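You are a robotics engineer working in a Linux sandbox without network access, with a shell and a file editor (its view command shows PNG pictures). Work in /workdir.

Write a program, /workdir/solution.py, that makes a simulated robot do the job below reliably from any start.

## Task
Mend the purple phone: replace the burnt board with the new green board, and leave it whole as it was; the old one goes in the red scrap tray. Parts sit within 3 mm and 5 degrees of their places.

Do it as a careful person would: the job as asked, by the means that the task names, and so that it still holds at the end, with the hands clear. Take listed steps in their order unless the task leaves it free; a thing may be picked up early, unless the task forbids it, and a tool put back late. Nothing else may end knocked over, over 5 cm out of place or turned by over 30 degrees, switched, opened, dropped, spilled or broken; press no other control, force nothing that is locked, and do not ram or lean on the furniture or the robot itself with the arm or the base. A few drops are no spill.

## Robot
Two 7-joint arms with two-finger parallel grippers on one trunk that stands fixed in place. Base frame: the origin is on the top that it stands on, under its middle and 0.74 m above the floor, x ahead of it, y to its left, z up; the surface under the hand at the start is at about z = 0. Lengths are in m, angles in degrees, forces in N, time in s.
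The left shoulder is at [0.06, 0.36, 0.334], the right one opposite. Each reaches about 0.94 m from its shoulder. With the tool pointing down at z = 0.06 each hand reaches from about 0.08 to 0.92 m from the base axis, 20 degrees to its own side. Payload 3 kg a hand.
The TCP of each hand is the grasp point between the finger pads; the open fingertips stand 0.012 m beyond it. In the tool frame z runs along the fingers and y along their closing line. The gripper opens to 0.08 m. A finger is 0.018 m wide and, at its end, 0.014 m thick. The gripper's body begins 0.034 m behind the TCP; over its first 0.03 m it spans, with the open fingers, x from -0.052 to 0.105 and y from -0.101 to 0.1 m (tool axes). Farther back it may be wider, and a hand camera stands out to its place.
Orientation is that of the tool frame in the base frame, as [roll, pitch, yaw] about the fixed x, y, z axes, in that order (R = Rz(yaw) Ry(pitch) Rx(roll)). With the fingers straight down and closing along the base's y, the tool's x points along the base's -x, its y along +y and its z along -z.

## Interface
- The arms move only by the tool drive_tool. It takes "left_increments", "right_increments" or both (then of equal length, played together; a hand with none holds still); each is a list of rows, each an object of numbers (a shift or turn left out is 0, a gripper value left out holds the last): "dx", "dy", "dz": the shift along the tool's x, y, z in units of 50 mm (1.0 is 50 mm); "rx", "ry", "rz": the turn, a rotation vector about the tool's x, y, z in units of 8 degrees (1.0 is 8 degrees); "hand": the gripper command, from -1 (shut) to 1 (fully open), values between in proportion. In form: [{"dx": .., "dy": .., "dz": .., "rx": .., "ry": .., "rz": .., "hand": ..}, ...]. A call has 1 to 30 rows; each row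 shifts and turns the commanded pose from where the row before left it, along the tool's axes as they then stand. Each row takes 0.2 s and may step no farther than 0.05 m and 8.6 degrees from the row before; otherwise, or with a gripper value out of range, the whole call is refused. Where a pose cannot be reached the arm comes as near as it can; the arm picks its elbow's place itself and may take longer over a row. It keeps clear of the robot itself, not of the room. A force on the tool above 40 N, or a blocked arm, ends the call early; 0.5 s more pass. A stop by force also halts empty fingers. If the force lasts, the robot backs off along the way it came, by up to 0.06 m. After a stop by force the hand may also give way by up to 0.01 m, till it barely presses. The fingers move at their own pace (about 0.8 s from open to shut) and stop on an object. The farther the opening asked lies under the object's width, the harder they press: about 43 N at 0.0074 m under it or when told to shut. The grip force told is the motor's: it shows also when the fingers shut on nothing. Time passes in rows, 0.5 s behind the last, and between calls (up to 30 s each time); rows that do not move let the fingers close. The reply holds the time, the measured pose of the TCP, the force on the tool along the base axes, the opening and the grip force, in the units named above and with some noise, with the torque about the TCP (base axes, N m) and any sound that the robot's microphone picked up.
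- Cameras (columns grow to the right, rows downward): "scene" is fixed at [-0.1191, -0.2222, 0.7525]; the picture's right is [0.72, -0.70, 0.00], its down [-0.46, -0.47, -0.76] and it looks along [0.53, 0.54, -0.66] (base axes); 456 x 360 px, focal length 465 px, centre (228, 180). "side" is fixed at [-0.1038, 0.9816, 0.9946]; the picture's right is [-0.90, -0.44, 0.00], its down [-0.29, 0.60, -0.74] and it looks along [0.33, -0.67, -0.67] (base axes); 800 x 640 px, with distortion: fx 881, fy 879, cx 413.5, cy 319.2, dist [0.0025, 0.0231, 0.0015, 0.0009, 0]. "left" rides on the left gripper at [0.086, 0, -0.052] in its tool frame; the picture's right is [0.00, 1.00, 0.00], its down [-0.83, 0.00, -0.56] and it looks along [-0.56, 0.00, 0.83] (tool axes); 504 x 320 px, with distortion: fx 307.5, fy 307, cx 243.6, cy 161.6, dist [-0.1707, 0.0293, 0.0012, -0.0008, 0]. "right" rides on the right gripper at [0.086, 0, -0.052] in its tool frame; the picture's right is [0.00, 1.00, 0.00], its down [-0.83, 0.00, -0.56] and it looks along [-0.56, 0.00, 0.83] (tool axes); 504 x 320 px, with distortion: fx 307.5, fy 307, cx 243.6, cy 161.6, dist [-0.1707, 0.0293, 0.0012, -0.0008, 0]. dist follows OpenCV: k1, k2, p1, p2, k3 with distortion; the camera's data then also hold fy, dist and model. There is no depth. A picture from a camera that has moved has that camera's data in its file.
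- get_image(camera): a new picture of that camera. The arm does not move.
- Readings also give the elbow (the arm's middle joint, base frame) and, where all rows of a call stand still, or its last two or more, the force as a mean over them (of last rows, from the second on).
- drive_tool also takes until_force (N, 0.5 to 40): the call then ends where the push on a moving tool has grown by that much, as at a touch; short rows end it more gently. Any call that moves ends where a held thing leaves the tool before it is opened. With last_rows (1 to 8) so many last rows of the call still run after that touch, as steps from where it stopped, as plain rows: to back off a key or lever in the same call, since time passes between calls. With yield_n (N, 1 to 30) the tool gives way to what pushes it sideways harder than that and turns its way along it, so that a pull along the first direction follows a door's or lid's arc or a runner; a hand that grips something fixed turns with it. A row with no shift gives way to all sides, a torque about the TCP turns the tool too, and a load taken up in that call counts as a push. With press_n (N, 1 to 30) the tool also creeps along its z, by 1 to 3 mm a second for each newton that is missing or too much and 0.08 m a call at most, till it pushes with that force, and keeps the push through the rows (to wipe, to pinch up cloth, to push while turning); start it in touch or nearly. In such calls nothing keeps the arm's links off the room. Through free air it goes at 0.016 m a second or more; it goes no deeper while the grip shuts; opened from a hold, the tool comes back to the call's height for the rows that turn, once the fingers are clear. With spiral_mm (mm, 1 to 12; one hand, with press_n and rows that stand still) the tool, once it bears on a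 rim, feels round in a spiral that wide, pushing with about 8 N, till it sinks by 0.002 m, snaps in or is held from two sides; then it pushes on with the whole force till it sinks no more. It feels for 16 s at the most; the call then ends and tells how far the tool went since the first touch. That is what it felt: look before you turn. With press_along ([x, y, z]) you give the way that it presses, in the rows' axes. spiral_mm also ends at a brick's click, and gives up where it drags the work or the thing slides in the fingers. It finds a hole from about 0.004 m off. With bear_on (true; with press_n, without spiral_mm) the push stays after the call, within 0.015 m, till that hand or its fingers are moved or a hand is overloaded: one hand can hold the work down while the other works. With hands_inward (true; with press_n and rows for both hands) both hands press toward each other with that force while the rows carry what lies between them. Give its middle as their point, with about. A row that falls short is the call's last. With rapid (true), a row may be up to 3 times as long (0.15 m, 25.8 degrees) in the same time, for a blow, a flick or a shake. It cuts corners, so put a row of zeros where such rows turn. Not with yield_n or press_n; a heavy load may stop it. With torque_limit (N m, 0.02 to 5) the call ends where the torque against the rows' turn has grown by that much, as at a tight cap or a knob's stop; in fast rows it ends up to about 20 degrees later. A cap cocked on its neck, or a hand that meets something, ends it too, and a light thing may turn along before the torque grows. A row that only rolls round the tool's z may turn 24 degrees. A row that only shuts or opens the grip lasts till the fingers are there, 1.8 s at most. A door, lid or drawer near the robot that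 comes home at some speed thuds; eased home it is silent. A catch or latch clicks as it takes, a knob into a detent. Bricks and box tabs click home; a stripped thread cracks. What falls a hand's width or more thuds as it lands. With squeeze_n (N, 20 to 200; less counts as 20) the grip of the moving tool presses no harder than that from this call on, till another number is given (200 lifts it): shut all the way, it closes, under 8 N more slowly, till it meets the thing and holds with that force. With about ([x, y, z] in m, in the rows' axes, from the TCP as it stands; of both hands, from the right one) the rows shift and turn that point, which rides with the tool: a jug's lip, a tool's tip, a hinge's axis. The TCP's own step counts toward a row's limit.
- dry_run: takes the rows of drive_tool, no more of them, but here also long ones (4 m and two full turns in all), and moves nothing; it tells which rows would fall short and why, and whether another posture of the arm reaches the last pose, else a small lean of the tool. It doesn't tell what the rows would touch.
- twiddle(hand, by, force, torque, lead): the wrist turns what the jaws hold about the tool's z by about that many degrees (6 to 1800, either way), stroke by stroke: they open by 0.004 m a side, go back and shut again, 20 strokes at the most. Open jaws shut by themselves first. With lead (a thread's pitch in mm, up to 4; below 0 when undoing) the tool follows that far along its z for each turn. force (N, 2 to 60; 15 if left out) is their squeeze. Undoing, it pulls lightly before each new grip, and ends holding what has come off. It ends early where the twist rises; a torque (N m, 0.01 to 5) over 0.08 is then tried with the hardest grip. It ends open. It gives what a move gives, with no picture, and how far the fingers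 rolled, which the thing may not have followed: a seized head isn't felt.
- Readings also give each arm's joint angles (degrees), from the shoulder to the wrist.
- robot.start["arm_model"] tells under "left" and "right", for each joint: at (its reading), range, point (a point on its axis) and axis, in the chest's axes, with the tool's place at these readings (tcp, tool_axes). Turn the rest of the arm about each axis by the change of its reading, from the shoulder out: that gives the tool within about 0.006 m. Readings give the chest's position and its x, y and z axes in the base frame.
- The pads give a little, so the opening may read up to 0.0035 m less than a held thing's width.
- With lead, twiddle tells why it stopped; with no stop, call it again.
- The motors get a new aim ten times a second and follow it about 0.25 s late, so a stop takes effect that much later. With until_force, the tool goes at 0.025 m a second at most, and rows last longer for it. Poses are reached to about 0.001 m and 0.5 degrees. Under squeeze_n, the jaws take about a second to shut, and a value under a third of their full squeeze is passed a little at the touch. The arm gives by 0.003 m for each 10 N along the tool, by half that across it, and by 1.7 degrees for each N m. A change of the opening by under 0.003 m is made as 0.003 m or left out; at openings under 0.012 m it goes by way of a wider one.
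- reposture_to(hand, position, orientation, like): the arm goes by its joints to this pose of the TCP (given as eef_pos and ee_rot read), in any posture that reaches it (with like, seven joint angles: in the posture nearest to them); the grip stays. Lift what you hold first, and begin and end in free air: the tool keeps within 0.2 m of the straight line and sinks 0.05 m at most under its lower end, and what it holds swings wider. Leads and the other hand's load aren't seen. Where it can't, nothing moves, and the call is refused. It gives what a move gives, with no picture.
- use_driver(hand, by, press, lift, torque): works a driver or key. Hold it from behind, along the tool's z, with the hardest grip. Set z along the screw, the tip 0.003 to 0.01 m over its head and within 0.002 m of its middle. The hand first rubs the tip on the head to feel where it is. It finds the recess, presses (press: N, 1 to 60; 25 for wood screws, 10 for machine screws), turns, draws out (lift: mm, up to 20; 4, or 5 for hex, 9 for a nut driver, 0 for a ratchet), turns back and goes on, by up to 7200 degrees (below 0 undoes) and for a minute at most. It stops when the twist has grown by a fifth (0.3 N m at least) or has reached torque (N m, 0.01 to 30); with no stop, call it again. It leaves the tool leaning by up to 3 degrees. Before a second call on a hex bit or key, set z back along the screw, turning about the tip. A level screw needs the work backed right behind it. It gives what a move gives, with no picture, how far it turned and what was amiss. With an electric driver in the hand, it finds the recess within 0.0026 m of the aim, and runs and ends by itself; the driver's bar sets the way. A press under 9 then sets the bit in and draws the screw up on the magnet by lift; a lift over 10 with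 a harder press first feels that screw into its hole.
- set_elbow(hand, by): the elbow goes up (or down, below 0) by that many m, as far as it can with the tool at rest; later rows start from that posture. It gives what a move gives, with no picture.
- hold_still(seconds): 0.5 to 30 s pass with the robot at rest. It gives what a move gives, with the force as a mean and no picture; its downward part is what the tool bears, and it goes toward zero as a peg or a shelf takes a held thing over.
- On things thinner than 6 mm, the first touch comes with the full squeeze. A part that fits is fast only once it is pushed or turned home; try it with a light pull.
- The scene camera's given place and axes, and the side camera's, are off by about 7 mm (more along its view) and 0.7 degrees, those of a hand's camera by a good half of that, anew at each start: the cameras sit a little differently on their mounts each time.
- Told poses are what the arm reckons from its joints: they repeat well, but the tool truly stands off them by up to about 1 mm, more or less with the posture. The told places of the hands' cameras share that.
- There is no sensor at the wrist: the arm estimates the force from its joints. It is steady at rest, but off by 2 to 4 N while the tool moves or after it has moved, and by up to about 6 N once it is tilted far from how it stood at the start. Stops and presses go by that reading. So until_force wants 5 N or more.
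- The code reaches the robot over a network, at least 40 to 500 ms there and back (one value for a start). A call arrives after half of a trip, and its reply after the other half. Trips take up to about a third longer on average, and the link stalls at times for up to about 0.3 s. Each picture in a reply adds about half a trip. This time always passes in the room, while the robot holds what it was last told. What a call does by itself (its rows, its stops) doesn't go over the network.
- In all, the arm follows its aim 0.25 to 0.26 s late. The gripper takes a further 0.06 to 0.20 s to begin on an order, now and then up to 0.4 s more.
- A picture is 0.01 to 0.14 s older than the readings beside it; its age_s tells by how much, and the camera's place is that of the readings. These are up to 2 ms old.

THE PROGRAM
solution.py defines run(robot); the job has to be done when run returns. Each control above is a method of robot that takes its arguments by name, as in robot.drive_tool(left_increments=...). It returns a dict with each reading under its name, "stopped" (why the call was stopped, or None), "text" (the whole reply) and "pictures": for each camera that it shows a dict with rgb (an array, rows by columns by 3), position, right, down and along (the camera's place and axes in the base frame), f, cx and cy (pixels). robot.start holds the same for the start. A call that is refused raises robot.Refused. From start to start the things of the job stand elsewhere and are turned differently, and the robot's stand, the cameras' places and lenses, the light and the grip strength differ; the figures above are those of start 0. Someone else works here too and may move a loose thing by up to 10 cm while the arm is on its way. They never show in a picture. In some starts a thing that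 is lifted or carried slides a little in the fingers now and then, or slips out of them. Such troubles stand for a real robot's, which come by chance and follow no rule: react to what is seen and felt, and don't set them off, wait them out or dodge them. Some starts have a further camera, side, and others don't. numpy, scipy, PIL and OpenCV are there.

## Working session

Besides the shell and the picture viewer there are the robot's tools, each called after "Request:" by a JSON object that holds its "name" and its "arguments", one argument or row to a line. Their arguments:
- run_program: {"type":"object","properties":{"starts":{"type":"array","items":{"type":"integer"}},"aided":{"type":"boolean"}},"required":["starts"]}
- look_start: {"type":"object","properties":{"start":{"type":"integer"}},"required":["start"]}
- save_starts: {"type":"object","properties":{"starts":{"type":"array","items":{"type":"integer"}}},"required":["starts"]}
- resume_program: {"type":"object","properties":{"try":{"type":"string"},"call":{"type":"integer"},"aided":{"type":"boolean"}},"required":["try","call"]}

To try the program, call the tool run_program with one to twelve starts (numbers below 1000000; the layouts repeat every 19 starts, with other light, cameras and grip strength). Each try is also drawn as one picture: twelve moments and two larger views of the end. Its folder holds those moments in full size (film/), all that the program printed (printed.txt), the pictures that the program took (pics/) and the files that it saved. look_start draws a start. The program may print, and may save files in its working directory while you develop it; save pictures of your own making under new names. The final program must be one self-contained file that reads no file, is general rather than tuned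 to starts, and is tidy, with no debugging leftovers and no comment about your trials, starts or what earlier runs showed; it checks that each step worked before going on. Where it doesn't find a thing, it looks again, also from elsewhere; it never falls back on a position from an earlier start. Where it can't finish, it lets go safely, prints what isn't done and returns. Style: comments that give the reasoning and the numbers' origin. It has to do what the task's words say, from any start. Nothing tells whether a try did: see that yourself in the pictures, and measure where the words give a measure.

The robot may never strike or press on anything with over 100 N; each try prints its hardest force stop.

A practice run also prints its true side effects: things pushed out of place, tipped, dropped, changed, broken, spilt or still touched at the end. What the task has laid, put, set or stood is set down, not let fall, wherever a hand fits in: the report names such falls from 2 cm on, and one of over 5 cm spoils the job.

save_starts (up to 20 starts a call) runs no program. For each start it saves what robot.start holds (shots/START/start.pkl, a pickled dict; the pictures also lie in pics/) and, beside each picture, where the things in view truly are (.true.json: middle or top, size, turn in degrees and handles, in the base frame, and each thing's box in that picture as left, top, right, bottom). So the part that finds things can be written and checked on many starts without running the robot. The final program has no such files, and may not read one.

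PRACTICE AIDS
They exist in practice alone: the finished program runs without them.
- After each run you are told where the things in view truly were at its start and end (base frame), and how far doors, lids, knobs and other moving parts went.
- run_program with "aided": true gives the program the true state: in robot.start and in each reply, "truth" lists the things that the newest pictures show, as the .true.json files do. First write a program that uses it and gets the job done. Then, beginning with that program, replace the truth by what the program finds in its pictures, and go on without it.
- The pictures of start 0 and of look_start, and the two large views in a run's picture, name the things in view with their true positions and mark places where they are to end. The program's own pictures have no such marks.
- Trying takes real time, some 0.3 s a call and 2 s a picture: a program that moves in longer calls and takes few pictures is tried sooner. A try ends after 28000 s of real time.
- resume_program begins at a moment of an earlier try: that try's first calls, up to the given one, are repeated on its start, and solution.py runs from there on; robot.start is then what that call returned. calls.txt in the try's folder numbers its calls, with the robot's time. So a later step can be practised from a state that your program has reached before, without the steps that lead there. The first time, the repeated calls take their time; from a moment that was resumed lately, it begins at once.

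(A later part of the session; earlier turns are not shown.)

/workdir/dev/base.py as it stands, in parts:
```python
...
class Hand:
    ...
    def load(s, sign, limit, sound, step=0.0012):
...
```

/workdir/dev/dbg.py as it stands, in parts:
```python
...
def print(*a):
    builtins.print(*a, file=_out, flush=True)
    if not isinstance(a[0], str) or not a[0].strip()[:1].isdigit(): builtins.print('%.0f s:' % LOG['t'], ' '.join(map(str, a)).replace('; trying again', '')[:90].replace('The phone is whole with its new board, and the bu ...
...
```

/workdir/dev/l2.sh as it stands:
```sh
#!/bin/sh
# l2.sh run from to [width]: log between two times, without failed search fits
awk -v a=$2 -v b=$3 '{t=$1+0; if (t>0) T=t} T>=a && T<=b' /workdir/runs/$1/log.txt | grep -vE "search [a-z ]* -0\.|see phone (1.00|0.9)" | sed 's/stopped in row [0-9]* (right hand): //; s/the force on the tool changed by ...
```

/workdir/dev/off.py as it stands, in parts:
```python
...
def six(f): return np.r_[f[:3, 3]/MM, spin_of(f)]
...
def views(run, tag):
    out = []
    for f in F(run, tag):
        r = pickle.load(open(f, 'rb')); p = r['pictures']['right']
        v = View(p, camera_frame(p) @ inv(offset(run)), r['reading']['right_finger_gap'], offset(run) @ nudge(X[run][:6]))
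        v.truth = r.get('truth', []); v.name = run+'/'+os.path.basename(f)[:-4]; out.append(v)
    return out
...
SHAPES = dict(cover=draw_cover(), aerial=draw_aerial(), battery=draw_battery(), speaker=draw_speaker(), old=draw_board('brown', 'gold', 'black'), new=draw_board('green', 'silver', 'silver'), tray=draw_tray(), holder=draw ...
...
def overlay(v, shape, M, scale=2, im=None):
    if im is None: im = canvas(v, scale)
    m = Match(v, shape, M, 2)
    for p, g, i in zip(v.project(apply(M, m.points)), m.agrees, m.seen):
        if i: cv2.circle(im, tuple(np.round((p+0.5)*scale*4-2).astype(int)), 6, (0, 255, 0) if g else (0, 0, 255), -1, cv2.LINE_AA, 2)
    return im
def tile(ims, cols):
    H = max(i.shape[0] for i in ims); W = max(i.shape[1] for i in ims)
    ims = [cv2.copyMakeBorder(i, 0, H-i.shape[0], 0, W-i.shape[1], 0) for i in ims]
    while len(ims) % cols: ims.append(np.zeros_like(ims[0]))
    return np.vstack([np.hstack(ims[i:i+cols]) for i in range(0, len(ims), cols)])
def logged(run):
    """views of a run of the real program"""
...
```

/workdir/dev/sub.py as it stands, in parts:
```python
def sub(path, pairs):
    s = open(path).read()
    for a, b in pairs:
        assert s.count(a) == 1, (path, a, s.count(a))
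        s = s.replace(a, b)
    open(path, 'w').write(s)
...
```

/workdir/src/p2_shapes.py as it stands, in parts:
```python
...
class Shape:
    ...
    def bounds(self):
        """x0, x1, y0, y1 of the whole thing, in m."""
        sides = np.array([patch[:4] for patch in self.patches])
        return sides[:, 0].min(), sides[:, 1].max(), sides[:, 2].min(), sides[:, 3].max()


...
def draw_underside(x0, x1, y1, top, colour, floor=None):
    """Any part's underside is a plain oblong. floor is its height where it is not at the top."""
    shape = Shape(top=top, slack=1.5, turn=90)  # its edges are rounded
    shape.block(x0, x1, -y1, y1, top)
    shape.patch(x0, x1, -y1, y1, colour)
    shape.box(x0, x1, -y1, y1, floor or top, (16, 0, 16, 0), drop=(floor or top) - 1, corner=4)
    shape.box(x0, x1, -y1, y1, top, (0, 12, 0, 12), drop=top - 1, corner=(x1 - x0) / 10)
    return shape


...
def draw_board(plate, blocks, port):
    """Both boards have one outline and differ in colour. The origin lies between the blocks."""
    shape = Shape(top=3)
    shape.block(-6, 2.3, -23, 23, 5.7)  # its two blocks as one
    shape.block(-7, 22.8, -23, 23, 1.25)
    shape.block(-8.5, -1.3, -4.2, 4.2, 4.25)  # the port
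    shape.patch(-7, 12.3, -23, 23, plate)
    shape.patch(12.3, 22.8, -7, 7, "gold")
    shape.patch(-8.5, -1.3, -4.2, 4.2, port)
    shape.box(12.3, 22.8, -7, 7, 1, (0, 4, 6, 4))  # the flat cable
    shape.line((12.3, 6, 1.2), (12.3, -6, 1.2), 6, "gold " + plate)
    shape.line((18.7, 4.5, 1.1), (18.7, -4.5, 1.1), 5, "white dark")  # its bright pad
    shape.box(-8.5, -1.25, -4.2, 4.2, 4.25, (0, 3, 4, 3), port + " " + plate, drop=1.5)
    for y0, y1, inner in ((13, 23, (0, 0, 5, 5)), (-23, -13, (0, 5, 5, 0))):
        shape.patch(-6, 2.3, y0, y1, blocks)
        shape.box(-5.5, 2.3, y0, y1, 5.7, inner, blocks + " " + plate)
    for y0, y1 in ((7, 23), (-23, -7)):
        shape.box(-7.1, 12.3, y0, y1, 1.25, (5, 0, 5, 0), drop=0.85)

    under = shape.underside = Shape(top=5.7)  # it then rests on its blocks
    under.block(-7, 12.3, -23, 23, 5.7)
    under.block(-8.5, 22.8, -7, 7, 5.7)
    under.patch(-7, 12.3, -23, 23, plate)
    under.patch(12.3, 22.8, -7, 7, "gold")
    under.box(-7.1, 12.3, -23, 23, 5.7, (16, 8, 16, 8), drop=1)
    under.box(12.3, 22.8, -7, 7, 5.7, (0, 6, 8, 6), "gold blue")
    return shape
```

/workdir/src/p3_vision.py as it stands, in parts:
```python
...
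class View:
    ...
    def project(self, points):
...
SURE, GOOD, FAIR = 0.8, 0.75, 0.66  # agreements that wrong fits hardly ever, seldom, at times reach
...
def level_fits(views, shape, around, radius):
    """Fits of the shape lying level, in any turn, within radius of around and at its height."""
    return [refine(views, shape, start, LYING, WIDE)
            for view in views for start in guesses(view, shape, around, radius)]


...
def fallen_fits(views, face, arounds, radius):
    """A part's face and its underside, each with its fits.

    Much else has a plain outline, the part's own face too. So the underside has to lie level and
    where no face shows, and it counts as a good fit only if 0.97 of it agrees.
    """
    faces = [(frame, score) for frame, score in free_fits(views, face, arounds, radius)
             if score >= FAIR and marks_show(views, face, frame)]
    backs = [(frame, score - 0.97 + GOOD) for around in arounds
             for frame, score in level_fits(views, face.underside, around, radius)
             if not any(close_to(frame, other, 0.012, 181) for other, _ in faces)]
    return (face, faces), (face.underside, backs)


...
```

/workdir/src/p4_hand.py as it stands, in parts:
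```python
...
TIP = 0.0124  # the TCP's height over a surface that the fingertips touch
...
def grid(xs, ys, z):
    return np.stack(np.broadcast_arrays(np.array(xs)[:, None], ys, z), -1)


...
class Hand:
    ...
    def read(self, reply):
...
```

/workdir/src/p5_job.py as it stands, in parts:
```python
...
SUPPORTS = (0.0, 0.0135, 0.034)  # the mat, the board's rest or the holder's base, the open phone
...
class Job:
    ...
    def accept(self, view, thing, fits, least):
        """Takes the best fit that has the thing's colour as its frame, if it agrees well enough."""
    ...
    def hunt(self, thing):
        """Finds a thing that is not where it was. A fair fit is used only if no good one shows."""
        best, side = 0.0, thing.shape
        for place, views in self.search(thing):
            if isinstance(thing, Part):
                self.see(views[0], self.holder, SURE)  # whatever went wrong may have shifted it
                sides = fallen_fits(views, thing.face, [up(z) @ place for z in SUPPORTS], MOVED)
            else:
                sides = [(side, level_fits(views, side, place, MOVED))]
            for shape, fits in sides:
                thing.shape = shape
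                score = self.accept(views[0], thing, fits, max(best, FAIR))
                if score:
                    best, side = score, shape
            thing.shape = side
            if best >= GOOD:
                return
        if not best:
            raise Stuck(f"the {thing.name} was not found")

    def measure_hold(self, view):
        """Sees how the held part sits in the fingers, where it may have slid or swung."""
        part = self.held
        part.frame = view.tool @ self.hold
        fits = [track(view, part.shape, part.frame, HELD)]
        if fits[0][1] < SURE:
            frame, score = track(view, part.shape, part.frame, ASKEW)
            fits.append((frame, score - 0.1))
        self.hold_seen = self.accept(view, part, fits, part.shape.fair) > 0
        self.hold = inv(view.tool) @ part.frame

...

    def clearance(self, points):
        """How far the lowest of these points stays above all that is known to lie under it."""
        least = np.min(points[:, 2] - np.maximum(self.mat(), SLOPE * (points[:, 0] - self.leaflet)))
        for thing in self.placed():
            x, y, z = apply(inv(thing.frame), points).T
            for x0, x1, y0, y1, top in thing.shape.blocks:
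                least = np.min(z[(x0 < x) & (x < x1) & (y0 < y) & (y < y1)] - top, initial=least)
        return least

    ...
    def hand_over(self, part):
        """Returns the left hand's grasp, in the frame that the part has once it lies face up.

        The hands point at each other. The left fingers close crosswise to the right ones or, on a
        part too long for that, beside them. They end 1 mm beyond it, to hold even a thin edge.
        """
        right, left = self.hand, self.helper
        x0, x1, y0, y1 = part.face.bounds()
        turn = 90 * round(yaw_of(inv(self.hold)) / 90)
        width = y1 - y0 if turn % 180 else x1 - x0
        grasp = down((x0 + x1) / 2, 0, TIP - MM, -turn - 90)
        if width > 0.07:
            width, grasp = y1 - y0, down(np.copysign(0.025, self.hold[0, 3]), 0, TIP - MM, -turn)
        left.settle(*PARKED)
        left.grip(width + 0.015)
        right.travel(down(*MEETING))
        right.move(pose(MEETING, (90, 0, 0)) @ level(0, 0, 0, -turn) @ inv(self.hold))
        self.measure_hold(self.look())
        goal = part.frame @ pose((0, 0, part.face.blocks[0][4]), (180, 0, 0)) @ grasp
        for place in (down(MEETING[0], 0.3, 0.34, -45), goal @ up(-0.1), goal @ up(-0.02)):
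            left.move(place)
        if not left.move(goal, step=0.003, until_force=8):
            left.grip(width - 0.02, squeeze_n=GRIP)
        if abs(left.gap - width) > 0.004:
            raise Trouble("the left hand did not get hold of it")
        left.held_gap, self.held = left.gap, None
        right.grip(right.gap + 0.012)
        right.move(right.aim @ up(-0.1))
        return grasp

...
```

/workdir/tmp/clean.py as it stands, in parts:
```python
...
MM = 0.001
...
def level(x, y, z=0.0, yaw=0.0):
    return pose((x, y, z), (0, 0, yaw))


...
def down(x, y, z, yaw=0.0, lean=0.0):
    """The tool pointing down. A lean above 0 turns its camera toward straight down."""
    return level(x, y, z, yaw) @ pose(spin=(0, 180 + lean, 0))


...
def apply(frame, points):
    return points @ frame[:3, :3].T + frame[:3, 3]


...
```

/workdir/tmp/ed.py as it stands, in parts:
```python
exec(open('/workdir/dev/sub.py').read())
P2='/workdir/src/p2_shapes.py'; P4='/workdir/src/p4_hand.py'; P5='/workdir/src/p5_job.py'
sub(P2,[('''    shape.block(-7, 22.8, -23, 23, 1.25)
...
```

```bash
cd /workdir; dev/l2.sh 048_start7 110 446 170 | grep -vE "phone|dry" | head -40; echo ......; dev/l2.sh 048_start7 944 1100 170 | grep -vE "phone|dry" | head -20; echo; dev/l2.sh 048_start10 60 700 170 | grep -vE "dry" | head -50
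```

```text
 112.5 HUNT back cover
 120.2 #12 hunt/search see back cover 0.00 d 
 120.2 #12 hunt/search search back cover(U) 0.70 [384.8 -166.4 -0.7 yaw 14.8 tilt 0.0]
 134.9 #14 hunt/search see back cover 0.00 d 
 134.9 #14 hunt/search search back cover(U) 0.74 [384.7 -165.7 -0.7 yaw 14.7 tilt 0.0]
 148.2 #16 hunt/search search back cover(U) -0.73 [384.4 -165.2 -0.6 yaw 14.7 tilt 0.0] d 
 161.6 #18 hunt/search see back cover 0.00 d 
 161.6 #18 hunt/search search back cover(U) -0.52 [275.0 -284.5 13.0 yaw -0.1 tilt 0.0] d 
 175.9 #20 hunt/search see back cover 0.00 d 
 175.9 #20 hunt/search search back cover(U) -0.49 [382.1 -161.7 -0.4 yaw 13.3 tilt 0.0] d 
 190.4 #22 hunt/search see back cover 0.00 d 
 190.4 #22 hunt/search search back cover(U) -0.42 [308.0 171.4 13.2 yaw -88.4 tilt 0.0] d 
 205.4 #24 hunt/search see back cover 0.00 d 
 205.4 #24 hunt/search search back cover(U) -0.33 [389.7 177.3 13.2 yaw 0.2 tilt 0.0] d 
 220.9 #26 hunt/search see back cover 0.00 d 
 220.9 #26 hunt/search search back cover(U) -0.28 [307.7 179.1 13.1 yaw -89.8 tilt 0.0] d 
 235.2 #28 hunt/search see back cover 0.00 d 
 235.2 #28 hunt/search search back cover(U) -0.29 [367.3 199.6 -0.4 yaw -89.1 tilt 0.0] d 
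 235.2 TAKE back cover
 253.5 #30 see back cover(U) 0.93 [386.0 -166.2 -0.8 yaw 14.8 tilt 0.0]
 259.7 #31 see back cover(U) 0.94 [387.9 -165.9 -0.9 yaw 14.7 tilt 0.0]
 262.6 #32 take see back cover(U) 0.97 [387.0 -165.7 44.8 yaw 14.6 tilt 0.3] T ([0.385, -0.167, 0.05], 195.0, 180)
 262.6 gap 57.2 hold [-1.4 -0.2 -0.9 0. -0.1 0.2] F [ 1.6 -2.7 -1.3]
 262.6 TURN_OVER back cover
 273.2 #33 turn_over/hand_over see back cover(U) 1.00 [380.5 0.3 192.3 yaw 61.8 tilt 89.7] T ([0.377, -0.005, 0.19], 256.0, 90)
 307.6 stop: stopped in row 13 (left hand): touch [359.8 -165.2 12.1 yaw 0.0 tilt 0.0] F [-0.2 -0.6 0.6] gap 0.0572
 322.4 HUNT back cover
 329.9 #34 hunt/search search back cover 0.82 [380.4 -166.1 1.3 yaw 0.2 tilt 5.8] T ([0.381, -0.165, 0.005], 0.0, 0)
 329.9 #34 hunt/search search back cover(U) -0.33 [414.9 -198.5 -0.4 yaw -89.9 tilt 0.0] d T ([0.381, -0.165, 0.005], 0.0, 0)
 329.9 TAKE back cover
 329.9 grasp [-0. 0. 16.7] turn -0 rel tilt 0 tool [380.2 -164.4 17.9 yaw 0.2 tilt 5.8] room 0.015 bite 5.9
 345.2 #36 see back cover -0.63 [380.4 -166.2 1.6 yaw 0.2 tilt 5.8] d T ([0.381, -0.165, 0.005], 0.0, 0)
 345.2 #36 search back cover 0.83 [380.4 -165.4 0.6 yaw 0.2 tilt 0.0] T ([0.381, -0.165, 0.005], 0.0, 0)
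 351.9 #37 see back cover 0.93 [380.9 -165.6 -0.1 yaw 0.2 tilt 0.0] T ([0.381, -0.165, 0.005], 0.0, 0)
 354.7 #38 take see back cover 0.97 [381.0 -165.3 42.0 yaw 0.2 tilt 0.2] T ([0.381, -0.166, 0.048], 0.0, 0)
 354.7 gap 57.2 hold [-1.4 0. 1.2 -0.1 -0. 0. ] F [ 1.4 -2.7 0.1]
 354.7 LAY_ASIDE back cover
 355.6 #39 lay_aside/carry see back cover 0.99 [385.1 -164.9 43.6 yaw 0.1 tilt 0.2] T ([0.385, -0.165, 0.049], 0.0, 0)
 361.4 stop: touch [384.1 -165.0 14.2 yaw 0.2 tilt 0.1] F [ 0.7 -2. 1.4] gap 0.0572
 361.4 release at [384.1 -165.0 14.2 yaw 0.2 tilt 0.1] part-seat [ 61.6 -215.1 -30.2 0. -0. 0.1] hold [-1.4 -0.1 1.3 -0.2 0.1 0.1]
......
 944.7 HUNT speaker
 951.7 #87 hunt/search see speaker 0.00 d T ([0.267, -0.07, 0.002], 250.0, 180)
 951.7 #87 hunt/search search speaker(U) 0.67 [266.6 -70.1 -0.2 yaw 69.7 tilt 0.0] T ([0.267, -0.07, 0.002], 250.0, 180)
 966.5 #89 hunt/search see speaker 0.00 d T ([0.267, -0.07, 0.002], 250.0, 180)
 966.5 #89 hunt/search search speaker(U) 0.67 [266.5 -69.9 -0.5 yaw 69.6 tilt 0.0] T ([0.267, -0.07, 0.002], 250.0, 180)
 982.2 #91 hunt/search see speaker 0.00 d T ([0.267, -0.07, 0.002], 250.0, 180)
 982.2 #91 hunt/search search speaker(U) -0.65 [266.7 -70.6 -0.3 yaw 69.6 tilt 0.0] d T ([0.267, -0.07, 0.002], 250.0, 180)
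 997.7 #93 hunt/search search speaker 0.88 [465.2 -120.7 33.9 yaw 2.3 tilt 44.6] T ([0.267, -0.07, 0.002], 250.0, 180)
 997.7 #93 hunt/search search speaker(U) -0.51 [357.8 44.9 33.7 yaw 0.7 tilt 0.0] d T ([0.267, -0.07, 0.002], 250.0, 180)
 997.7 TAKE speaker
 997.7 grasp [-12. -1.6 17.5] turn 2 rel tilt 45 tool [468.9 -120.2 54.9 yaw 0.0 tilt 0.0] room 0 bite 0.0
1013.4 #95 see speaker -0.29 [470.8 -119.9 28.3 yaw 1.8 tilt 44.6] d 
1013.4 HUNT speaker
1018.6 #96 /sight/hunt/search see speaker 0.00 d T ([0.267, -0.07, 0.002], 250.0, 180)
1018.6 #96 /sight/hunt/search search speaker(U) -0.47 [415.9 -71.2 -0.3 yaw 0.1 tilt 0.0] d T ([0.267, -0.07, 0.002], 250.0, 180)
1033.9 #98 /sight/hunt/search search speaker 0.75 [473.0 -168.6 27.9 yaw 5.0 tilt 41.0] T ([0.267, -0.07, 0.002], 250.0, 180)
1033.9 #98 /sight/hunt/search search speaker(U) -0.49 [415.9 -70.9 -0.2 yaw -1.1 tilt 0.0] d T ([0.267, -0.07, 0.002], 250.0, 180)
1048.7 #100 /sight/hunt/search search speaker 0.88 [466.7 -134.2 33.5 yaw 1.6 tilt 45.0] T ([0.267, -0.07, 0.002], 250.0, 180)
1048.7 #100 /sight/hunt/search search speaker(U) -0.53 [357.6 45.5 33.8 yaw -0.1 tilt 0.0] d T ([0.267, -0.07, 0.002], 250.0, 180)
1048.7 grasp [-12.1 -1.8 17.4] turn 3 rel tilt 45 tool [470.4 -133.7 54.4 yaw 0.0 tilt 0.0] room 0 bite 0.0

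 72.4 mount [-1.2 -2.5 12.3 -0.3 0.5 -0.1] [325.0 49.5 -0.1 yaw -0.1 tilt 0.0]
 72.4 MAP_MAT
 72.4 leaflet 0.480
 72.4 #1 get_ready search scrap tray 1.00 [379.5 204.1 -0.0 yaw -0.2 tilt 0.0] d T ([0.38, 0.205, 0.01], 0.0, 0)
 72.4 #1 get_ready search new board 0.96 [216.4 188.9 13.4 yaw -31.9 tilt 0.0] d T ([0.223, 0.186, 0.016], -32.0, 0)
 72.4 TAKE back cover
 92.5 heard: pop -> open 1
 93.5 #16 take see back cover 0.98 [325.5 49.4 42.6 yaw -0.1 tilt 0.0] T ([0.325, 0.05, 0.047], 0.0, 0)
 93.5 gap 57.3 hold [-0.3 -0.1 0.3 -0.1 0.1 0.4] F [ 0.7 1.2 -0.2]
 93.5 FLIP back cover
 93.5 TURN_OVER back cover
 105.4 #17 turn_over/hand_over see back cover 0.95 [381.1 2.7 190.7 yaw -3.1 tilt 89.8] T ([0.381, -0.005, 0.191], 26.0, 90)
 139.8 stop: stopped in row 12 (left hand): touch [360.0 -166.1 14.6 yaw 0.0 tilt 0.1] F [ 0.1 -0.1 1.3] gap 0.057
back cover: flipped, yaw -0; trying again
 156.5 HUNT back cover
 165.2 #18 hunt/search see back cover 0.00 d 
 165.2 #18 hunt/search search back cover(U) 0.71 [384.1 -166.9 -0.1 yaw -0.5 tilt 0.0]
 179.7 #20 hunt/search see back cover 0.00 d 
 179.7 #20 hunt/search search back cover(U) -0.69 [384.0 -166.4 0.0 yaw -0.5 tilt 0.0] d 
 193.1 #22 hunt/search search back cover(U) -0.62 [383.8 -161.3 -0.1 yaw -0.4 tilt 0.0] d 
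 209.5 #24 hunt/search see back cover 0.00 d 
 209.5 #24 hunt/search search back cover(U) -0.51 [275.0 -285.3 13.4 yaw -0.2 tilt 0.0] d 
 225.4 #26 hunt/search see back cover 0.00 d 
 225.4 #26 hunt/search search back cover(U) -0.57 [382.4 -165.6 0.1 yaw -0.4 tilt 0.0] d 
 242.5 #28 hunt/search see back cover 0.00 d 
 242.5 #28 hunt/search search back cover(U) -0.32 [308.4 170.7 13.5 yaw -88.9 tilt 0.0] d 
 258.8 #30 hunt/search see back cover 0.00 d 
 258.8 #30 hunt/search search back cover(U) -0.32 [269.6 48.1 0.1 yaw 88.5 tilt 0.0] d 
 274.3 #32 hunt/search see back cover 0.00 d 
 274.3 #32 hunt/search search back cover(U) -0.24 [307.7 178.5 13.5 yaw -89.9 tilt 0.0] d 
 290.6 #34 hunt/search see phone 0.81 [324.5 49.3 -0.0 yaw -0.3 tilt 0.0]
 290.6 #34 hunt/search see back cover 0.00 d 
 290.6 #34 hunt/search search back cover(U) -0.37 [368.6 198.1 -0.0 yaw -88.1 tilt 0.0] d 
 290.6 TAKE back cover
 310.7 #36 see back cover(U) 0.95 [385.3 -167.1 -0.2 yaw -0.5 tilt 0.0]
 317.8 #37 see back cover(U) 0.82 [387.8 -165.5 -0.2 yaw -0.4 tilt 0.0]
back cover: the fingers did not get round it; trying again
 321.4 HUNT back cover
 327.7 #38 hunt/search see back cover 0.00 d 
 327.7 #38 hunt/search search back cover(U) 0.74 [384.2 -166.5 -0.1 yaw -0.8 tilt 0.0]
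 344.6 #40 hunt/search see back cover 0.00 d 
 344.6 #40 hunt/search search back cover(U) -0.69 [384.3 -166.1 -0.1 yaw -0.3 tilt 0.0] d 
 360.6 #42 hunt/search search back cover(U) -0.71 [384.0 -161.1 -0.1 yaw -0.4 tilt 0.0] d 
 378.3 #44 hunt/search see back cover 0.00 d 
 378.3 #44 hunt/search search back cover(U) -0.59 [377.3 -166.9 -0.0 yaw -2.2 tilt 0.0] d 
 395.3 #46 hunt/search see back cover 0.00 d 
 395.3 #46 hunt/search search back cover(U) -0.51 [382.8 -166.1 0.1 yaw -0.3 tilt 0.0] d 
 412.1 #48 hunt/search see back cover 0.00 d 
 412.1 #48 hunt/search search back cover(U) -0.34 [364.0 173.1 34.0 yaw -90.0 tilt 0.0] d 
 428.7 #50 hunt/search see back cover 0.00 d 
```

```bash
cd /workdir; dev/l2.sh 048_start10 470 740 200 | grep -vE "dry|see back cover 0.00" | head -30; python - <<'E'
import pickle,numpy as np
np.set_printoptions(precision=1,suppress=True,linewidth=200)
for r in ('048_start10',):
    V=pickle.load(open('/workdir/runs/%s/views.pkl'%r,'rb'))
    print([v['n'] for v in V if 'hand_over' in v['who']])
E
```

```text
 478.9 #56 see back cover(U) 0.95 [385.2 -167.0 -0.3 yaw -0.6 tilt 0.0]
 486.1 #57 see back cover(U) 0.80 [387.2 -165.6 -0.2 yaw -0.4 tilt 0.0]
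back cover: the fingers did not get round it; trying again
 489.7 HUNT back cover
 495.9 #58 hunt/search search back cover(U) 0.71 [383.9 -166.4 -0.2 yaw -1.0 tilt 0.0]
 510.4 #60 hunt/search search back cover(U) 0.72 [384.0 -165.6 -0.2 yaw -0.9 tilt 0.0]
 525.0 #62 hunt/search search back cover(U) -0.67 [383.8 -161.1 -0.2 yaw -1.1 tilt 0.0] d 
 541.5 #64 hunt/search search back cover(U) -0.49 [275.2 -285.2 13.4 yaw -0.2 tilt 0.0] d 
 555.7 #66 hunt/search see phone 0.87 [324.8 47.5 -0.0 yaw -0.7 tilt 0.0]
 555.7 #66 hunt/search search back cover(U) -0.40 [269.5 50.7 -0.1 yaw 88.6 tilt 0.0] d 
 570.1 #68 hunt/search search back cover(U) -0.34 [364.2 173.0 34.1 yaw -90.0 tilt 0.0] d 
 585.3 #70 hunt/search search back cover(U) -0.32 [269.7 48.3 0.2 yaw 89.8 tilt 0.0] d 
 600.9 #72 hunt/search search back cover(U) -0.17 [453.6 274.2 13.5 yaw -90.0 tilt 0.0] d 
 618.0 #74 hunt/search see phone 0.81 [324.4 49.0 -0.0 yaw -0.7 tilt 0.0]
 618.0 #74 hunt/search search back cover(U) -0.32 [368.9 197.9 0.0 yaw -87.5 tilt 0.0] d 
 618.0 TAKE back cover
 618.0 grasp [18. 0. 13.6] turn -0 rel tilt 0 tool [402.0 -165.9 13.4 yaw -0.9 tilt 0.0] room 0.015 bite 8.0
 636.9 #76 see back cover(U) 0.93 [384.2 -166.2 -0.1 yaw -1.6 tilt 0.0]
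 636.9 grasp [18. 0. 13.6] turn -0 rel tilt 0 tool [402.2 -166.7 13.5 yaw -1.6 tilt 0.0] room 0.015 bite 8.0
 644.0 #77 see back cover(U) -0.50 [384.2 -165.7 0.1 yaw -0.2 tilt 0.0] d 
 647.4 #78 take see back cover(U) 0.61 [382.8 -166.9 43.7 yaw -0.8 tilt 0.3] T ([0.383, -0.167, 0.048], 179.0, 180)
 647.4 gap 57.3 hold [17.9 -0.1 -0.8 0. -0.2 -0.7] F [ 0. 1.2 -0.5]
 647.4 TURN_OVER back cover
 660.2 #79 turn_over/hand_over see back cover(U) 0.71 [373.4 2.3 189.8 yaw -139.4 tilt 89.7] T ([0.38, -0.004, 0.19], 27.0, 90)
 671.9 stop: stopped in row 7 (left hand): the force on the tool changed by as much as was asked (hand [399.0 9.4 188.9 yaw 63.8 tilt 89.8] F [ 1.9 0.4 -2.2] gap 0.0733
back cover: the left hand did not get hold of it; trying again
 691.4 TURN_OVER back cover
 704.3 #80 turn_over/hand_over see back cover(U) 0.71 [380.4 2.6 190.3 yaw -39.6 tilt 89.7] T ([0.387, -0.004, 0.19], 124.0, 90)
 715.9 stop: stopped in row 7 (left hand): the force on the tool changed by as much as was asked (hand [406.2 9.6 189.4 yaw 134.9 tilt 89.7] F [ 1. 1.4 -2.5] gap 0.0729
back cover: the left hand did not get hold of it; trying again
[17, 79, 80, 81, 82]
```

```bash
cd /workdir; cat > tmp/u4.py <<'E'
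exec(open('/workdir/dev/off.py').read())
ims=[]
for run,n,k,fr in (('048_start10',37,'cover',level(0.3840,-0.1663,0,-0.5)),('048_start10',36,'cover',level(0.3840,-0.1663,0,-0.5)),('048_start7',87,'speaker',level(0.2666,-0.0701,-0.0002,69.7)),('048_start7',88,'speaker',level(0.2666,-0.0701,-0.0002,69.7))):
    v=logged(run)[n]; sh=SHAPES[k].underside; s=1.5 if k=='cover' else 4
    im=overlay(v,sh,fr,s)
    if k!='cover':
        c=(v.project(fr[:3,3])*s).astype(int); im=im[max(c[1]-220,0):c[1]+220,max(c[0]-250,0):c[0]+250]
    ims.append(im)
cv2.imwrite('tmp/a.png',tile(ims,2))
E
python tmp/u4.py
```

```text
(no output)
```

View /workdir/tmp/a.png

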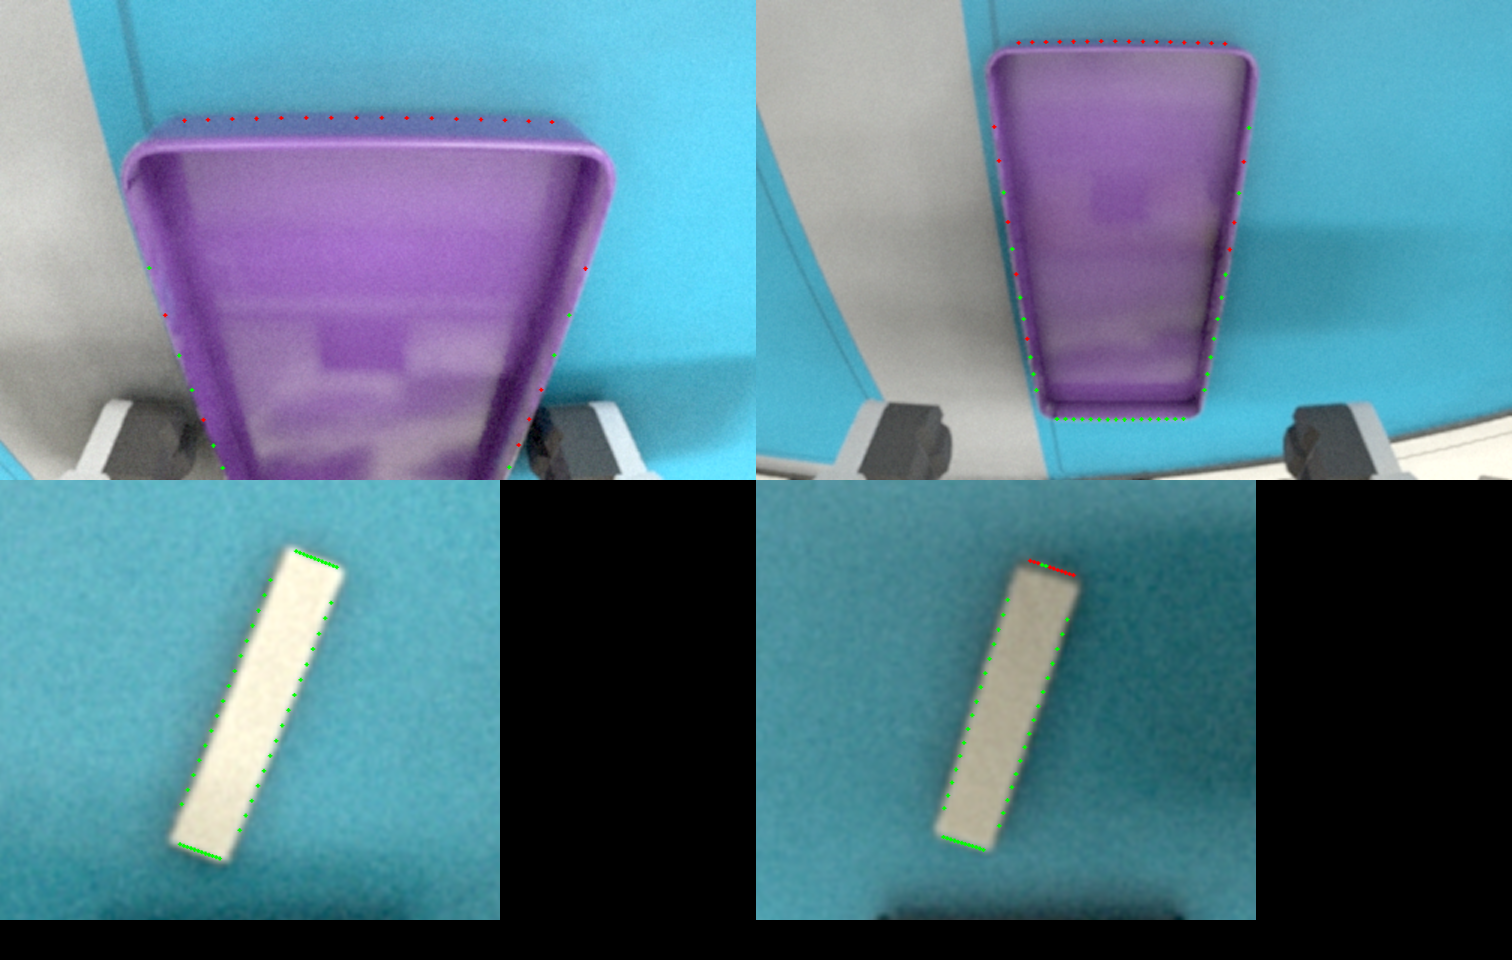

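```bash
cd /workdir; cat > tmp/edit.py <<'E'
exec(open('/workdir/dev/sub.py').read())
sub('/workdir/src/p2_shapes.py', [
('(16, 0, 16, 0), drop=(floor or top) - 1, corner=4)','(16, 0, 16, 0), corner=4)'),
('(0, 12, 0, 12), drop=top - 1, corner','(0, 12, 0, 12), corner'),
('(16, 8, 16, 8), drop=1)','(16, 8, 16, 8))')])
sub('/workdir/src/p5_job.py', [
('''            width, grasp = y1 - y0, down(np.copysign(0.025, self.hold[0, 3]), 0, TIP - MM, -turn)
''','''            x = inv(self.hold)[0, 3]
            width, grasp = y1 - y0, down(x - np.copysign(0.025, x), 0, TIP - MM, -turn)
'''),
('''                thing.shape = shape
                score = self.accept(views[0], thing, fits, max(best, FAIR))
''','''                thing.shape = shape
                fits = [fit for fit in fits if self.borne(thing, fit[0])]
                score = self.accept(views[0], thing, fits, max(best, FAIR))
'''),
('''    def measure_hold(self, view):
''','''    def borne(self, thing, frame):
        """Whether a thing could lie there: on something known, or on the rest if that was moved."""
        x0, x1, y0, y1 = thing.shape.bounds()
        points = apply(frame, grid(np.linspace(x0, x1, 5), np.linspace(y0, y1, 5), 0))
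        return self.clearance(points.reshape(-1, 3), thing) < SUPPORTS[1] + 0.004

    def measure_hold(self, view):
'''),
('def clearance(self, points):','def clearance(self, points, without=None):'),
('''            for x0, x1, y0, y1, top in thing.shape.blocks:
                least''','''            for x0, x1, y0, y1, top in thing.shape.blocks if thing is not without else ():
                least'''),
])
E
python tmp/edit.py; export OMP_NUM_THREADS=1 OPENBLAS_NUM_THREADS=1; python - <<'E'
exec(open('/workdir/dev/off.py').read())
for run,n,k in [('048_start10',18,'cover'),('048_start10',20,'cover'),('048_start7',12,'cover'),('048_start7',87,'speaker'),('048_start7',89,'speaker'),('047_start0',29,'speaker'),('025_start133',54,'speaker'),('029_start138',86,'speaker'),('047_start0',37,'old'),('034_start175',54,'old'),('041_start301',37,'new'),('046_start7',22,'aerial'),('046_start7',30,'battery'),('025_start130',72,'speaker'),('029_start140',46,'speaker'),('034_start187',57,'speaker'),('034_start171',107,'speaker')]:
    V=logged(run); views=[V[n],V[n+1]]; place=views[1].tool[:2,3]-(-0.01,0.035); sh=SHAPES[k].underside
    f,s=max([f for h in (0,0.0135,0.034) for f in level_fits(views,sh,level(*place,h),0.11)],key=score_of); print(run,n,k,'%.2f'%s,six(f)[[0,1,2,5]])
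E
```

```text
048_start10 18 cover 0.96 [ 383.94 -166.68   -0.11   -0.58]
048_start10 20 cover 0.89 [ 384.07 -166.4     0.01   -0.88]
048_start7 12 cover 0.88 [ 384.37 -166.57   -0.23   14.58]
048_start7 87 speaker 1.00 [266.46 -70.17  -0.08  69.65]
048_start7 89 speaker 1.00 [266.39 -69.91  -0.44  69.68]
047_start0 29 speaker 1.00 [269.69 -18.57  -0.35  -0.06]
025_start133 54 speaker 0.85 [285.51  87.54  33.96  -5.74]
029_start138 86 speaker 1.00 [254.04   4.12  13.71  43.66]
047_start0 37 old 1.00 [275.53 -99.05  -0.27  -0.16]
034_start175 54 old 0.97 [212.57 105.05  -0.03 171.91]
041_start301 37 new 1.00 [218.78  -4.82   0.08 -18.75]
046_start7 22 aerial 0.99 [313.26 -68.34  -0.01  -1.  ]
046_start7 30 battery 1.00 [389.33 -67.38  -0.5   -0.49]
025_start130 72 speaker 0.79 [202.61  94.79  13.54   0.35]
029_start140 46 speaker 0.79 [254.07  43.09  33.83   0.08]
034_start187 57 speaker 0.81 [343.67 106.26  34.04   0.41]
034_start171 107 speaker 0.68 [249.81 101.24  33.97   1.28]
```

```bash
cd /workdir; sed -i 's/only if 0.97 of it agrees/only if 0.93 of it agrees/; s/score - 0.97 + GOOD/score - 0.93 + GOOD/' src/p3_vision.py; dev/build.sh dev/flip.py
```

```text
1521 tmp/clean.py
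```

Request:
{"name": "run_program", "arguments": {
  "starts": [7,10],
  "aided": true
}}

```text
start 7: the program ran to its end; ended at 1516 s after 961 calls; force stops 0; side effects: none; picture: runs/049_start7/film.png
truly, at the start (base frame, m): new green board middle [0.231, 0.19, 0.016], turned -52.0 degrees; purple back cover middle [0.325, 0.05, 0.035], turned -90.0 degrees; scrap top [0.38, 0.205, 0.004], turned -90.0 degrees; leaflet middle [0.571, -0.005, 0.133], turned -84.0 degrees; red scrap tray middle [0.38, 0.205, 0.01], turned -90.0 degrees
truly, at the end (base frame, m): new green board middle [0.281, 0.05, 0.034], turned -90.0 degrees; purple back cover middle [0.325, 0.05, 0.035], turned -90.0 degrees; burnt board middle [0.38, 0.206, 0.007], turned -90.0 degrees; scrap top [0.38, 0.205, 0.004], turned -90.0 degrees; clamped phone middle [0.329, 0.05, 0.019], turned -90.0 degrees; red scrap tray middle [0.38, 0.205, 0.01], turned -90.0 degrees; port board rest middle [0.229, 0.188, 0.007], turned -52.0 degrees; leaflet middle [0.571, -0.005, 0.133], turned -84.0 degrees; green battery cell middle [0.324, -0.355, 0.013], turned -90.0 degrees; green battery cell middle [0.362, -0.355, 0.013], turned -90.0 degrees; green battery cell middle [0.286, -0.355, 0.013], turned -90.0 degrees
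108 s: back cover: flipped, yaw -4
322 s: aerial: flipped, yaw -33
542 s: battery: flipped, yaw -37
767 s: speaker: flipped, yaw -40
813 s: speaker: it does not stay where it was seen
1050 s: burnt board: flipped, yaw -57
1192 s: new board: flipped, yaw 13
1511 s: OK

start 10: the program ran to its end; ended at 1543 s after 819 calls; force stops 1, the hardest at 55 N; side effects: none; picture: runs/049_start10/film.png
truly, at the start (base frame, m): new green board middle [0.223, 0.186, 0.016], turned -122.0 degrees; purple back cover middle [0.325, 0.05, 0.035], turned -90.0 degrees; scrap top [0.38, 0.205, 0.004], turned -90.0 degrees; leaflet middle [0.578, -0.042, 0.133], turned -80.0 degrees; red scrap tray middle [0.38, 0.205, 0.01], turned -90.0 degrees; clamped phone middle [0.329, 0.05, 0.019], turned -90.0 degrees; green battery cell middle [0.362, -0.355, 0.013], turned -90.0 degrees; port board rest middle [0.221, 0.187, 0.007], turned -122.0 degrees; green battery cell middle [0.324, -0.355, 0.013], turned -90.0 degrees
truly, at the end (base frame, m): new green board middle [0.446, -0.071, 0.003], turned 157.0 degrees; white speaker bar middle [0.27, -0.069, 0.002], turned -90.0 degrees; silver battery pack middle [0.391, -0.075, 0.003], turned -90.0 degrees; black aerial cover middle [0.316, -0.074, 0.004], turned -90.0 degrees; purple back cover middle [0.385, -0.165, 0.005], turned -90.0 degrees; scrap top [0.38, 0.205, 0.004], turned -90.0 degrees; clamped phone middle [0.326, 0.046, 0.019], turned -88.0 degrees; leaflet middle [0.578, -0.042, 0.133], turned -80.0 degrees; red scrap tray middle [0.38, 0.205, 0.01], turned -90.0 degrees; port board rest middle [0.221, 0.187, 0.007], turned -122.0 degrees; green battery cell middle [0.362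, -0.355, 0.013], turned -90.0 degrees; green battery cell middle [0.324, -0.355, 0.013], turned -90.0 degrees; green battery cell middle [0.286, -0.355, 0.013], turned -90.0 degrees; white cell rest middle [0.305, -0.355, 0.003], turned -90.0 degrees; green battery cell middle [0.248, -0.355, 0.013], turned -90.0 degrees
156 s: back cover: flipped, yaw -0
414 s: aerial: flipped, yaw -35
659 s: battery: flipped, yaw -53
908 s: speaker: flipped, yaw -25
1134 s: burnt board: flipped, yaw 43
1269 s: new board: flipped, yaw 10
1361 s: new board: the left hand did not get hold of it
1411 s: new board: the left hand did not get hold of it
1458 s: new board: the left hand did not get hold of it
1504 s: new board: the left hand did not get hold of it
1532 s: new board: it left the fingers
1539 s: LIMIT ['search', 'look_from']
1539 s: new board: stopped in row 3 (left hand): the force on the tool passed its limit at 55 N (t
1540 s: Stopped: the new board could not be handled. Not done: put in the new board; put in the sp
```

```bash
cd /workdir; dev/l2.sh 049_start7 765 830 200 | grep -vE "see speaker 0.00|phone" | head -20; echo; dev/l2.sh 049_start10 1269 1545 260 | grep -vE "see new board 0.00|phone" | head -50
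```

```text
 767.9 HUNT speaker
 774.7 #63 hunt/search search speaker(U) 0.82 [270.8 -69.1 -0.4 yaw -40.2 tilt 0.0] T ([0.272, -0.069, 0.002], 140.0, 180)
 774.7 TAKE speaker
 774.7 grasp [-1. 0. 13.5] turn -0 rel tilt 0 tool [270.1 -68.4 13.1 yaw -40.2 tilt 0.0] room 0.015 bite 4.2
 791.0 #65 see speaker(U) 1.00 [271.3 -69.2 -0.3 yaw -40.6 tilt 0.0] T ([0.272, -0.069, 0.002], 140.0, 180)
 791.0 grasp [-0. -0. 13.5] turn 90 rel tilt 0 tool [271.2 -69.2 13.2 yaw 49.4 tilt 0.0] room 0.015 bite 4.2
 796.4 #66 see speaker(U) 1.00 [270.3 -69.9 -0.2 yaw -40.1 tilt 0.0] T ([0.272, -0.069, 0.002], 140.0, 180)
 796.4 grasp [-1. 0. 13.5] turn -0 rel tilt 0 tool [269.5 -69.2 13.3 yaw -40.1 tilt 0.0] room 0.015 bite 4.2
 801.8 #67 see speaker(U) 1.00 [271.3 -69.3 -0.3 yaw -40.2 tilt 0.0] T ([0.272, -0.069, 0.002], 140.0, 180)
 801.8 grasp [-0. -0. 13.5] turn 90 rel tilt 0 tool [271.3 -69.2 13.2 yaw 49.8 tilt 0.0] room 0.015 bite 4.2
 807.2 #68 see speaker(U) 1.00 [270.3 -69.4 -0.2 yaw -40.0 tilt 0.0] T ([0.272, -0.069, 0.002], 140.0, 180)
 807.2 grasp [-1. 0. 13.5] turn -0 rel tilt 0 tool [269.5 -68.8 13.3 yaw -40.0 tilt 0.0] room 0.015 bite 4.2
 812.6 #69 see speaker(U) 1.00 [271.4 -69.3 -0.3 yaw -40.2 tilt 0.0] T ([0.272, -0.069, 0.002], 140.0, 180)
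 812.6 grasp [-0. -0. 13.5] turn 90 rel tilt 0 tool [271.4 -69.2 13.2 yaw 49.8 tilt 0.0] room 0.015 bite 4.2
speaker: it does not stay where it was seen; trying again
 814.2 HUNT speaker
 819.6 #70 hunt/search search speaker(U) 0.82 [270.7 -69.1 -0.5 yaw -40.2 tilt 0.0] T ([0.272, -0.069, 0.002], 140.0, 180)
 819.6 TAKE speaker
 819.6 grasp [-1. 0. 13.5] turn -0 rel tilt 0 tool [270.0 -68.5 13.0 yaw -40.2 tilt 0.0] room 0.015 bite 4.2

1270.6 HUNT new board
1278.3 #102 hunt/search search new board(U) 0.78 [319.5 309.4 -0.2 yaw 9.4 tilt 0.0] T ([0.327, 0.311, 0.003], 189.0, 180)
1278.3 TAKE new board
1278.3 grasp [-5. 0. 13.6] turn -0 rel tilt 0 tool [314.6 308.6 13.4 yaw 9.4 tilt 0.0] room 0.015 bite 4.5
1302.2 #104 see new board(U) 0.97 [320.0 309.6 -0.3 yaw 9.3 tilt 0.0] T ([0.327, 0.311, 0.003], 189.0, 180)
1302.2 grasp [-5. 0. 13.6] turn -0 rel tilt 0 tool [315.1 308.8 13.3 yaw 9.3 tilt 0.0] room 0.015 bite 4.5
1309.4 #105 see new board(U) 0.82 [319.2 309.4 -0.4 yaw 9.2 tilt 0.0] T ([0.327, 0.311, 0.003], 189.0, 180)
1312.9 #106 take see new board(U) -0.56 [319.7 309.0 43.5 yaw 9.2 tilt 0.0] d T ([0.327, 0.311, 0.047], 189.0, 180)
1312.9 gap 45.1 hold [-5. -0. -0. 0. -0. -0.] F [-0.8 0.7 0. ]
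1312.9 TURN_OVER new board
1326.2 #107 turn_over/hand_over see new board(U) -0.50 [378.3 2.9 189.5 yaw 6.5 tilt 89.7] d T ([0.387, -0.002, 0.19], 222.0, 90)
new board: the left hand did not get hold of it; trying again
1361.2 TURN_OVER new board
1374.1 #108 turn_over/hand_over see new board(U) -0.50 [378.9 2.0 190.8 yaw -6.4 tilt 89.9] d T ([0.387, -0.003, 0.191], 255.0, 90)
new board: the left hand did not get hold of it; trying again
1410.7 TURN_OVER new board
1424.4 #109 turn_over/hand_over see new board(U) -0.53 [378.9 2.9 189.8 yaw -121.2 tilt 89.9] d T ([0.387, -0.003, 0.19], -7.0, 90)
new board: the left hand did not get hold of it; trying again
1458.2 TURN_OVER new board
1469.8 #110 turn_over/hand_over see new board(U) -0.50 [378.3 2.6 190.6 yaw -156.9 tilt 89.9] d T ([0.387, -0.003, 0.191], -35.0, 90)
new board: the left hand did not get hold of it; trying again
1503.8 TURN_OVER new board
1516.7 #111 turn_over/hand_over see new board(U) -0.47 [376.7 2.2 190.4 yaw 27.0 tilt 89.7] d T ([0.387, -0.002, 0.19], 207.0, 90)
1529.9 heard: thud -> open 5
1529.9 stop: stopped in row 1 (left hand): the held thing left the tool; the commanded pose is now the [375.0 -13.7 190.3 yaw 13.6 tilt 89.6] F [ 5.3 3.3 -2.9] gap 0.057
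1532.1 stop: stopped in row 6 (left hand): the force on the tool changed by as much as was asked (hand [387.7 6.8 168.5 yaw -90.2 tilt 89.7] F [ 0.6 -1.3 -1.5] gap 0.0115
new board: it left the fingers; trying again
1533.2 HUNT new board
LIMIT ['search', 'look_from']
1539.4 stop: stopped in row 3 (left hand): the force on the tool passed its limit at 55 N (the readings [407.5 -28.6 174.9 yaw 0.9 tilt 24.8] F [-3.2 0.4 -0.5] gap 0.0799
new board: stopped in row 3 (left hand): the force on the tool passed its limit at 55 N (the readings are from after the stop) (hand on the other arm); the commanded pose is now the measured one; trying again
Stopped: the new board could not be handled. Not done: put in the new board; put in the speaker; put in the battery; put in the aerial; put in the back cover.
```

```bash
cd /workdir; python - <<'E'
exec(open('/workdir/dev/off.py').read())
V=logged('049_start10'); ims=[]
for n in (105,106,107):
    v=V[n]; f=v.rec['fits'][-1]; ims.append(overlay(v,SHAPES['new'].underside,f[2],2)[240:,200:800])
cv2.imwrite('tmp/a.png',tile(ims,3))
E
```

```text
(no output)
```

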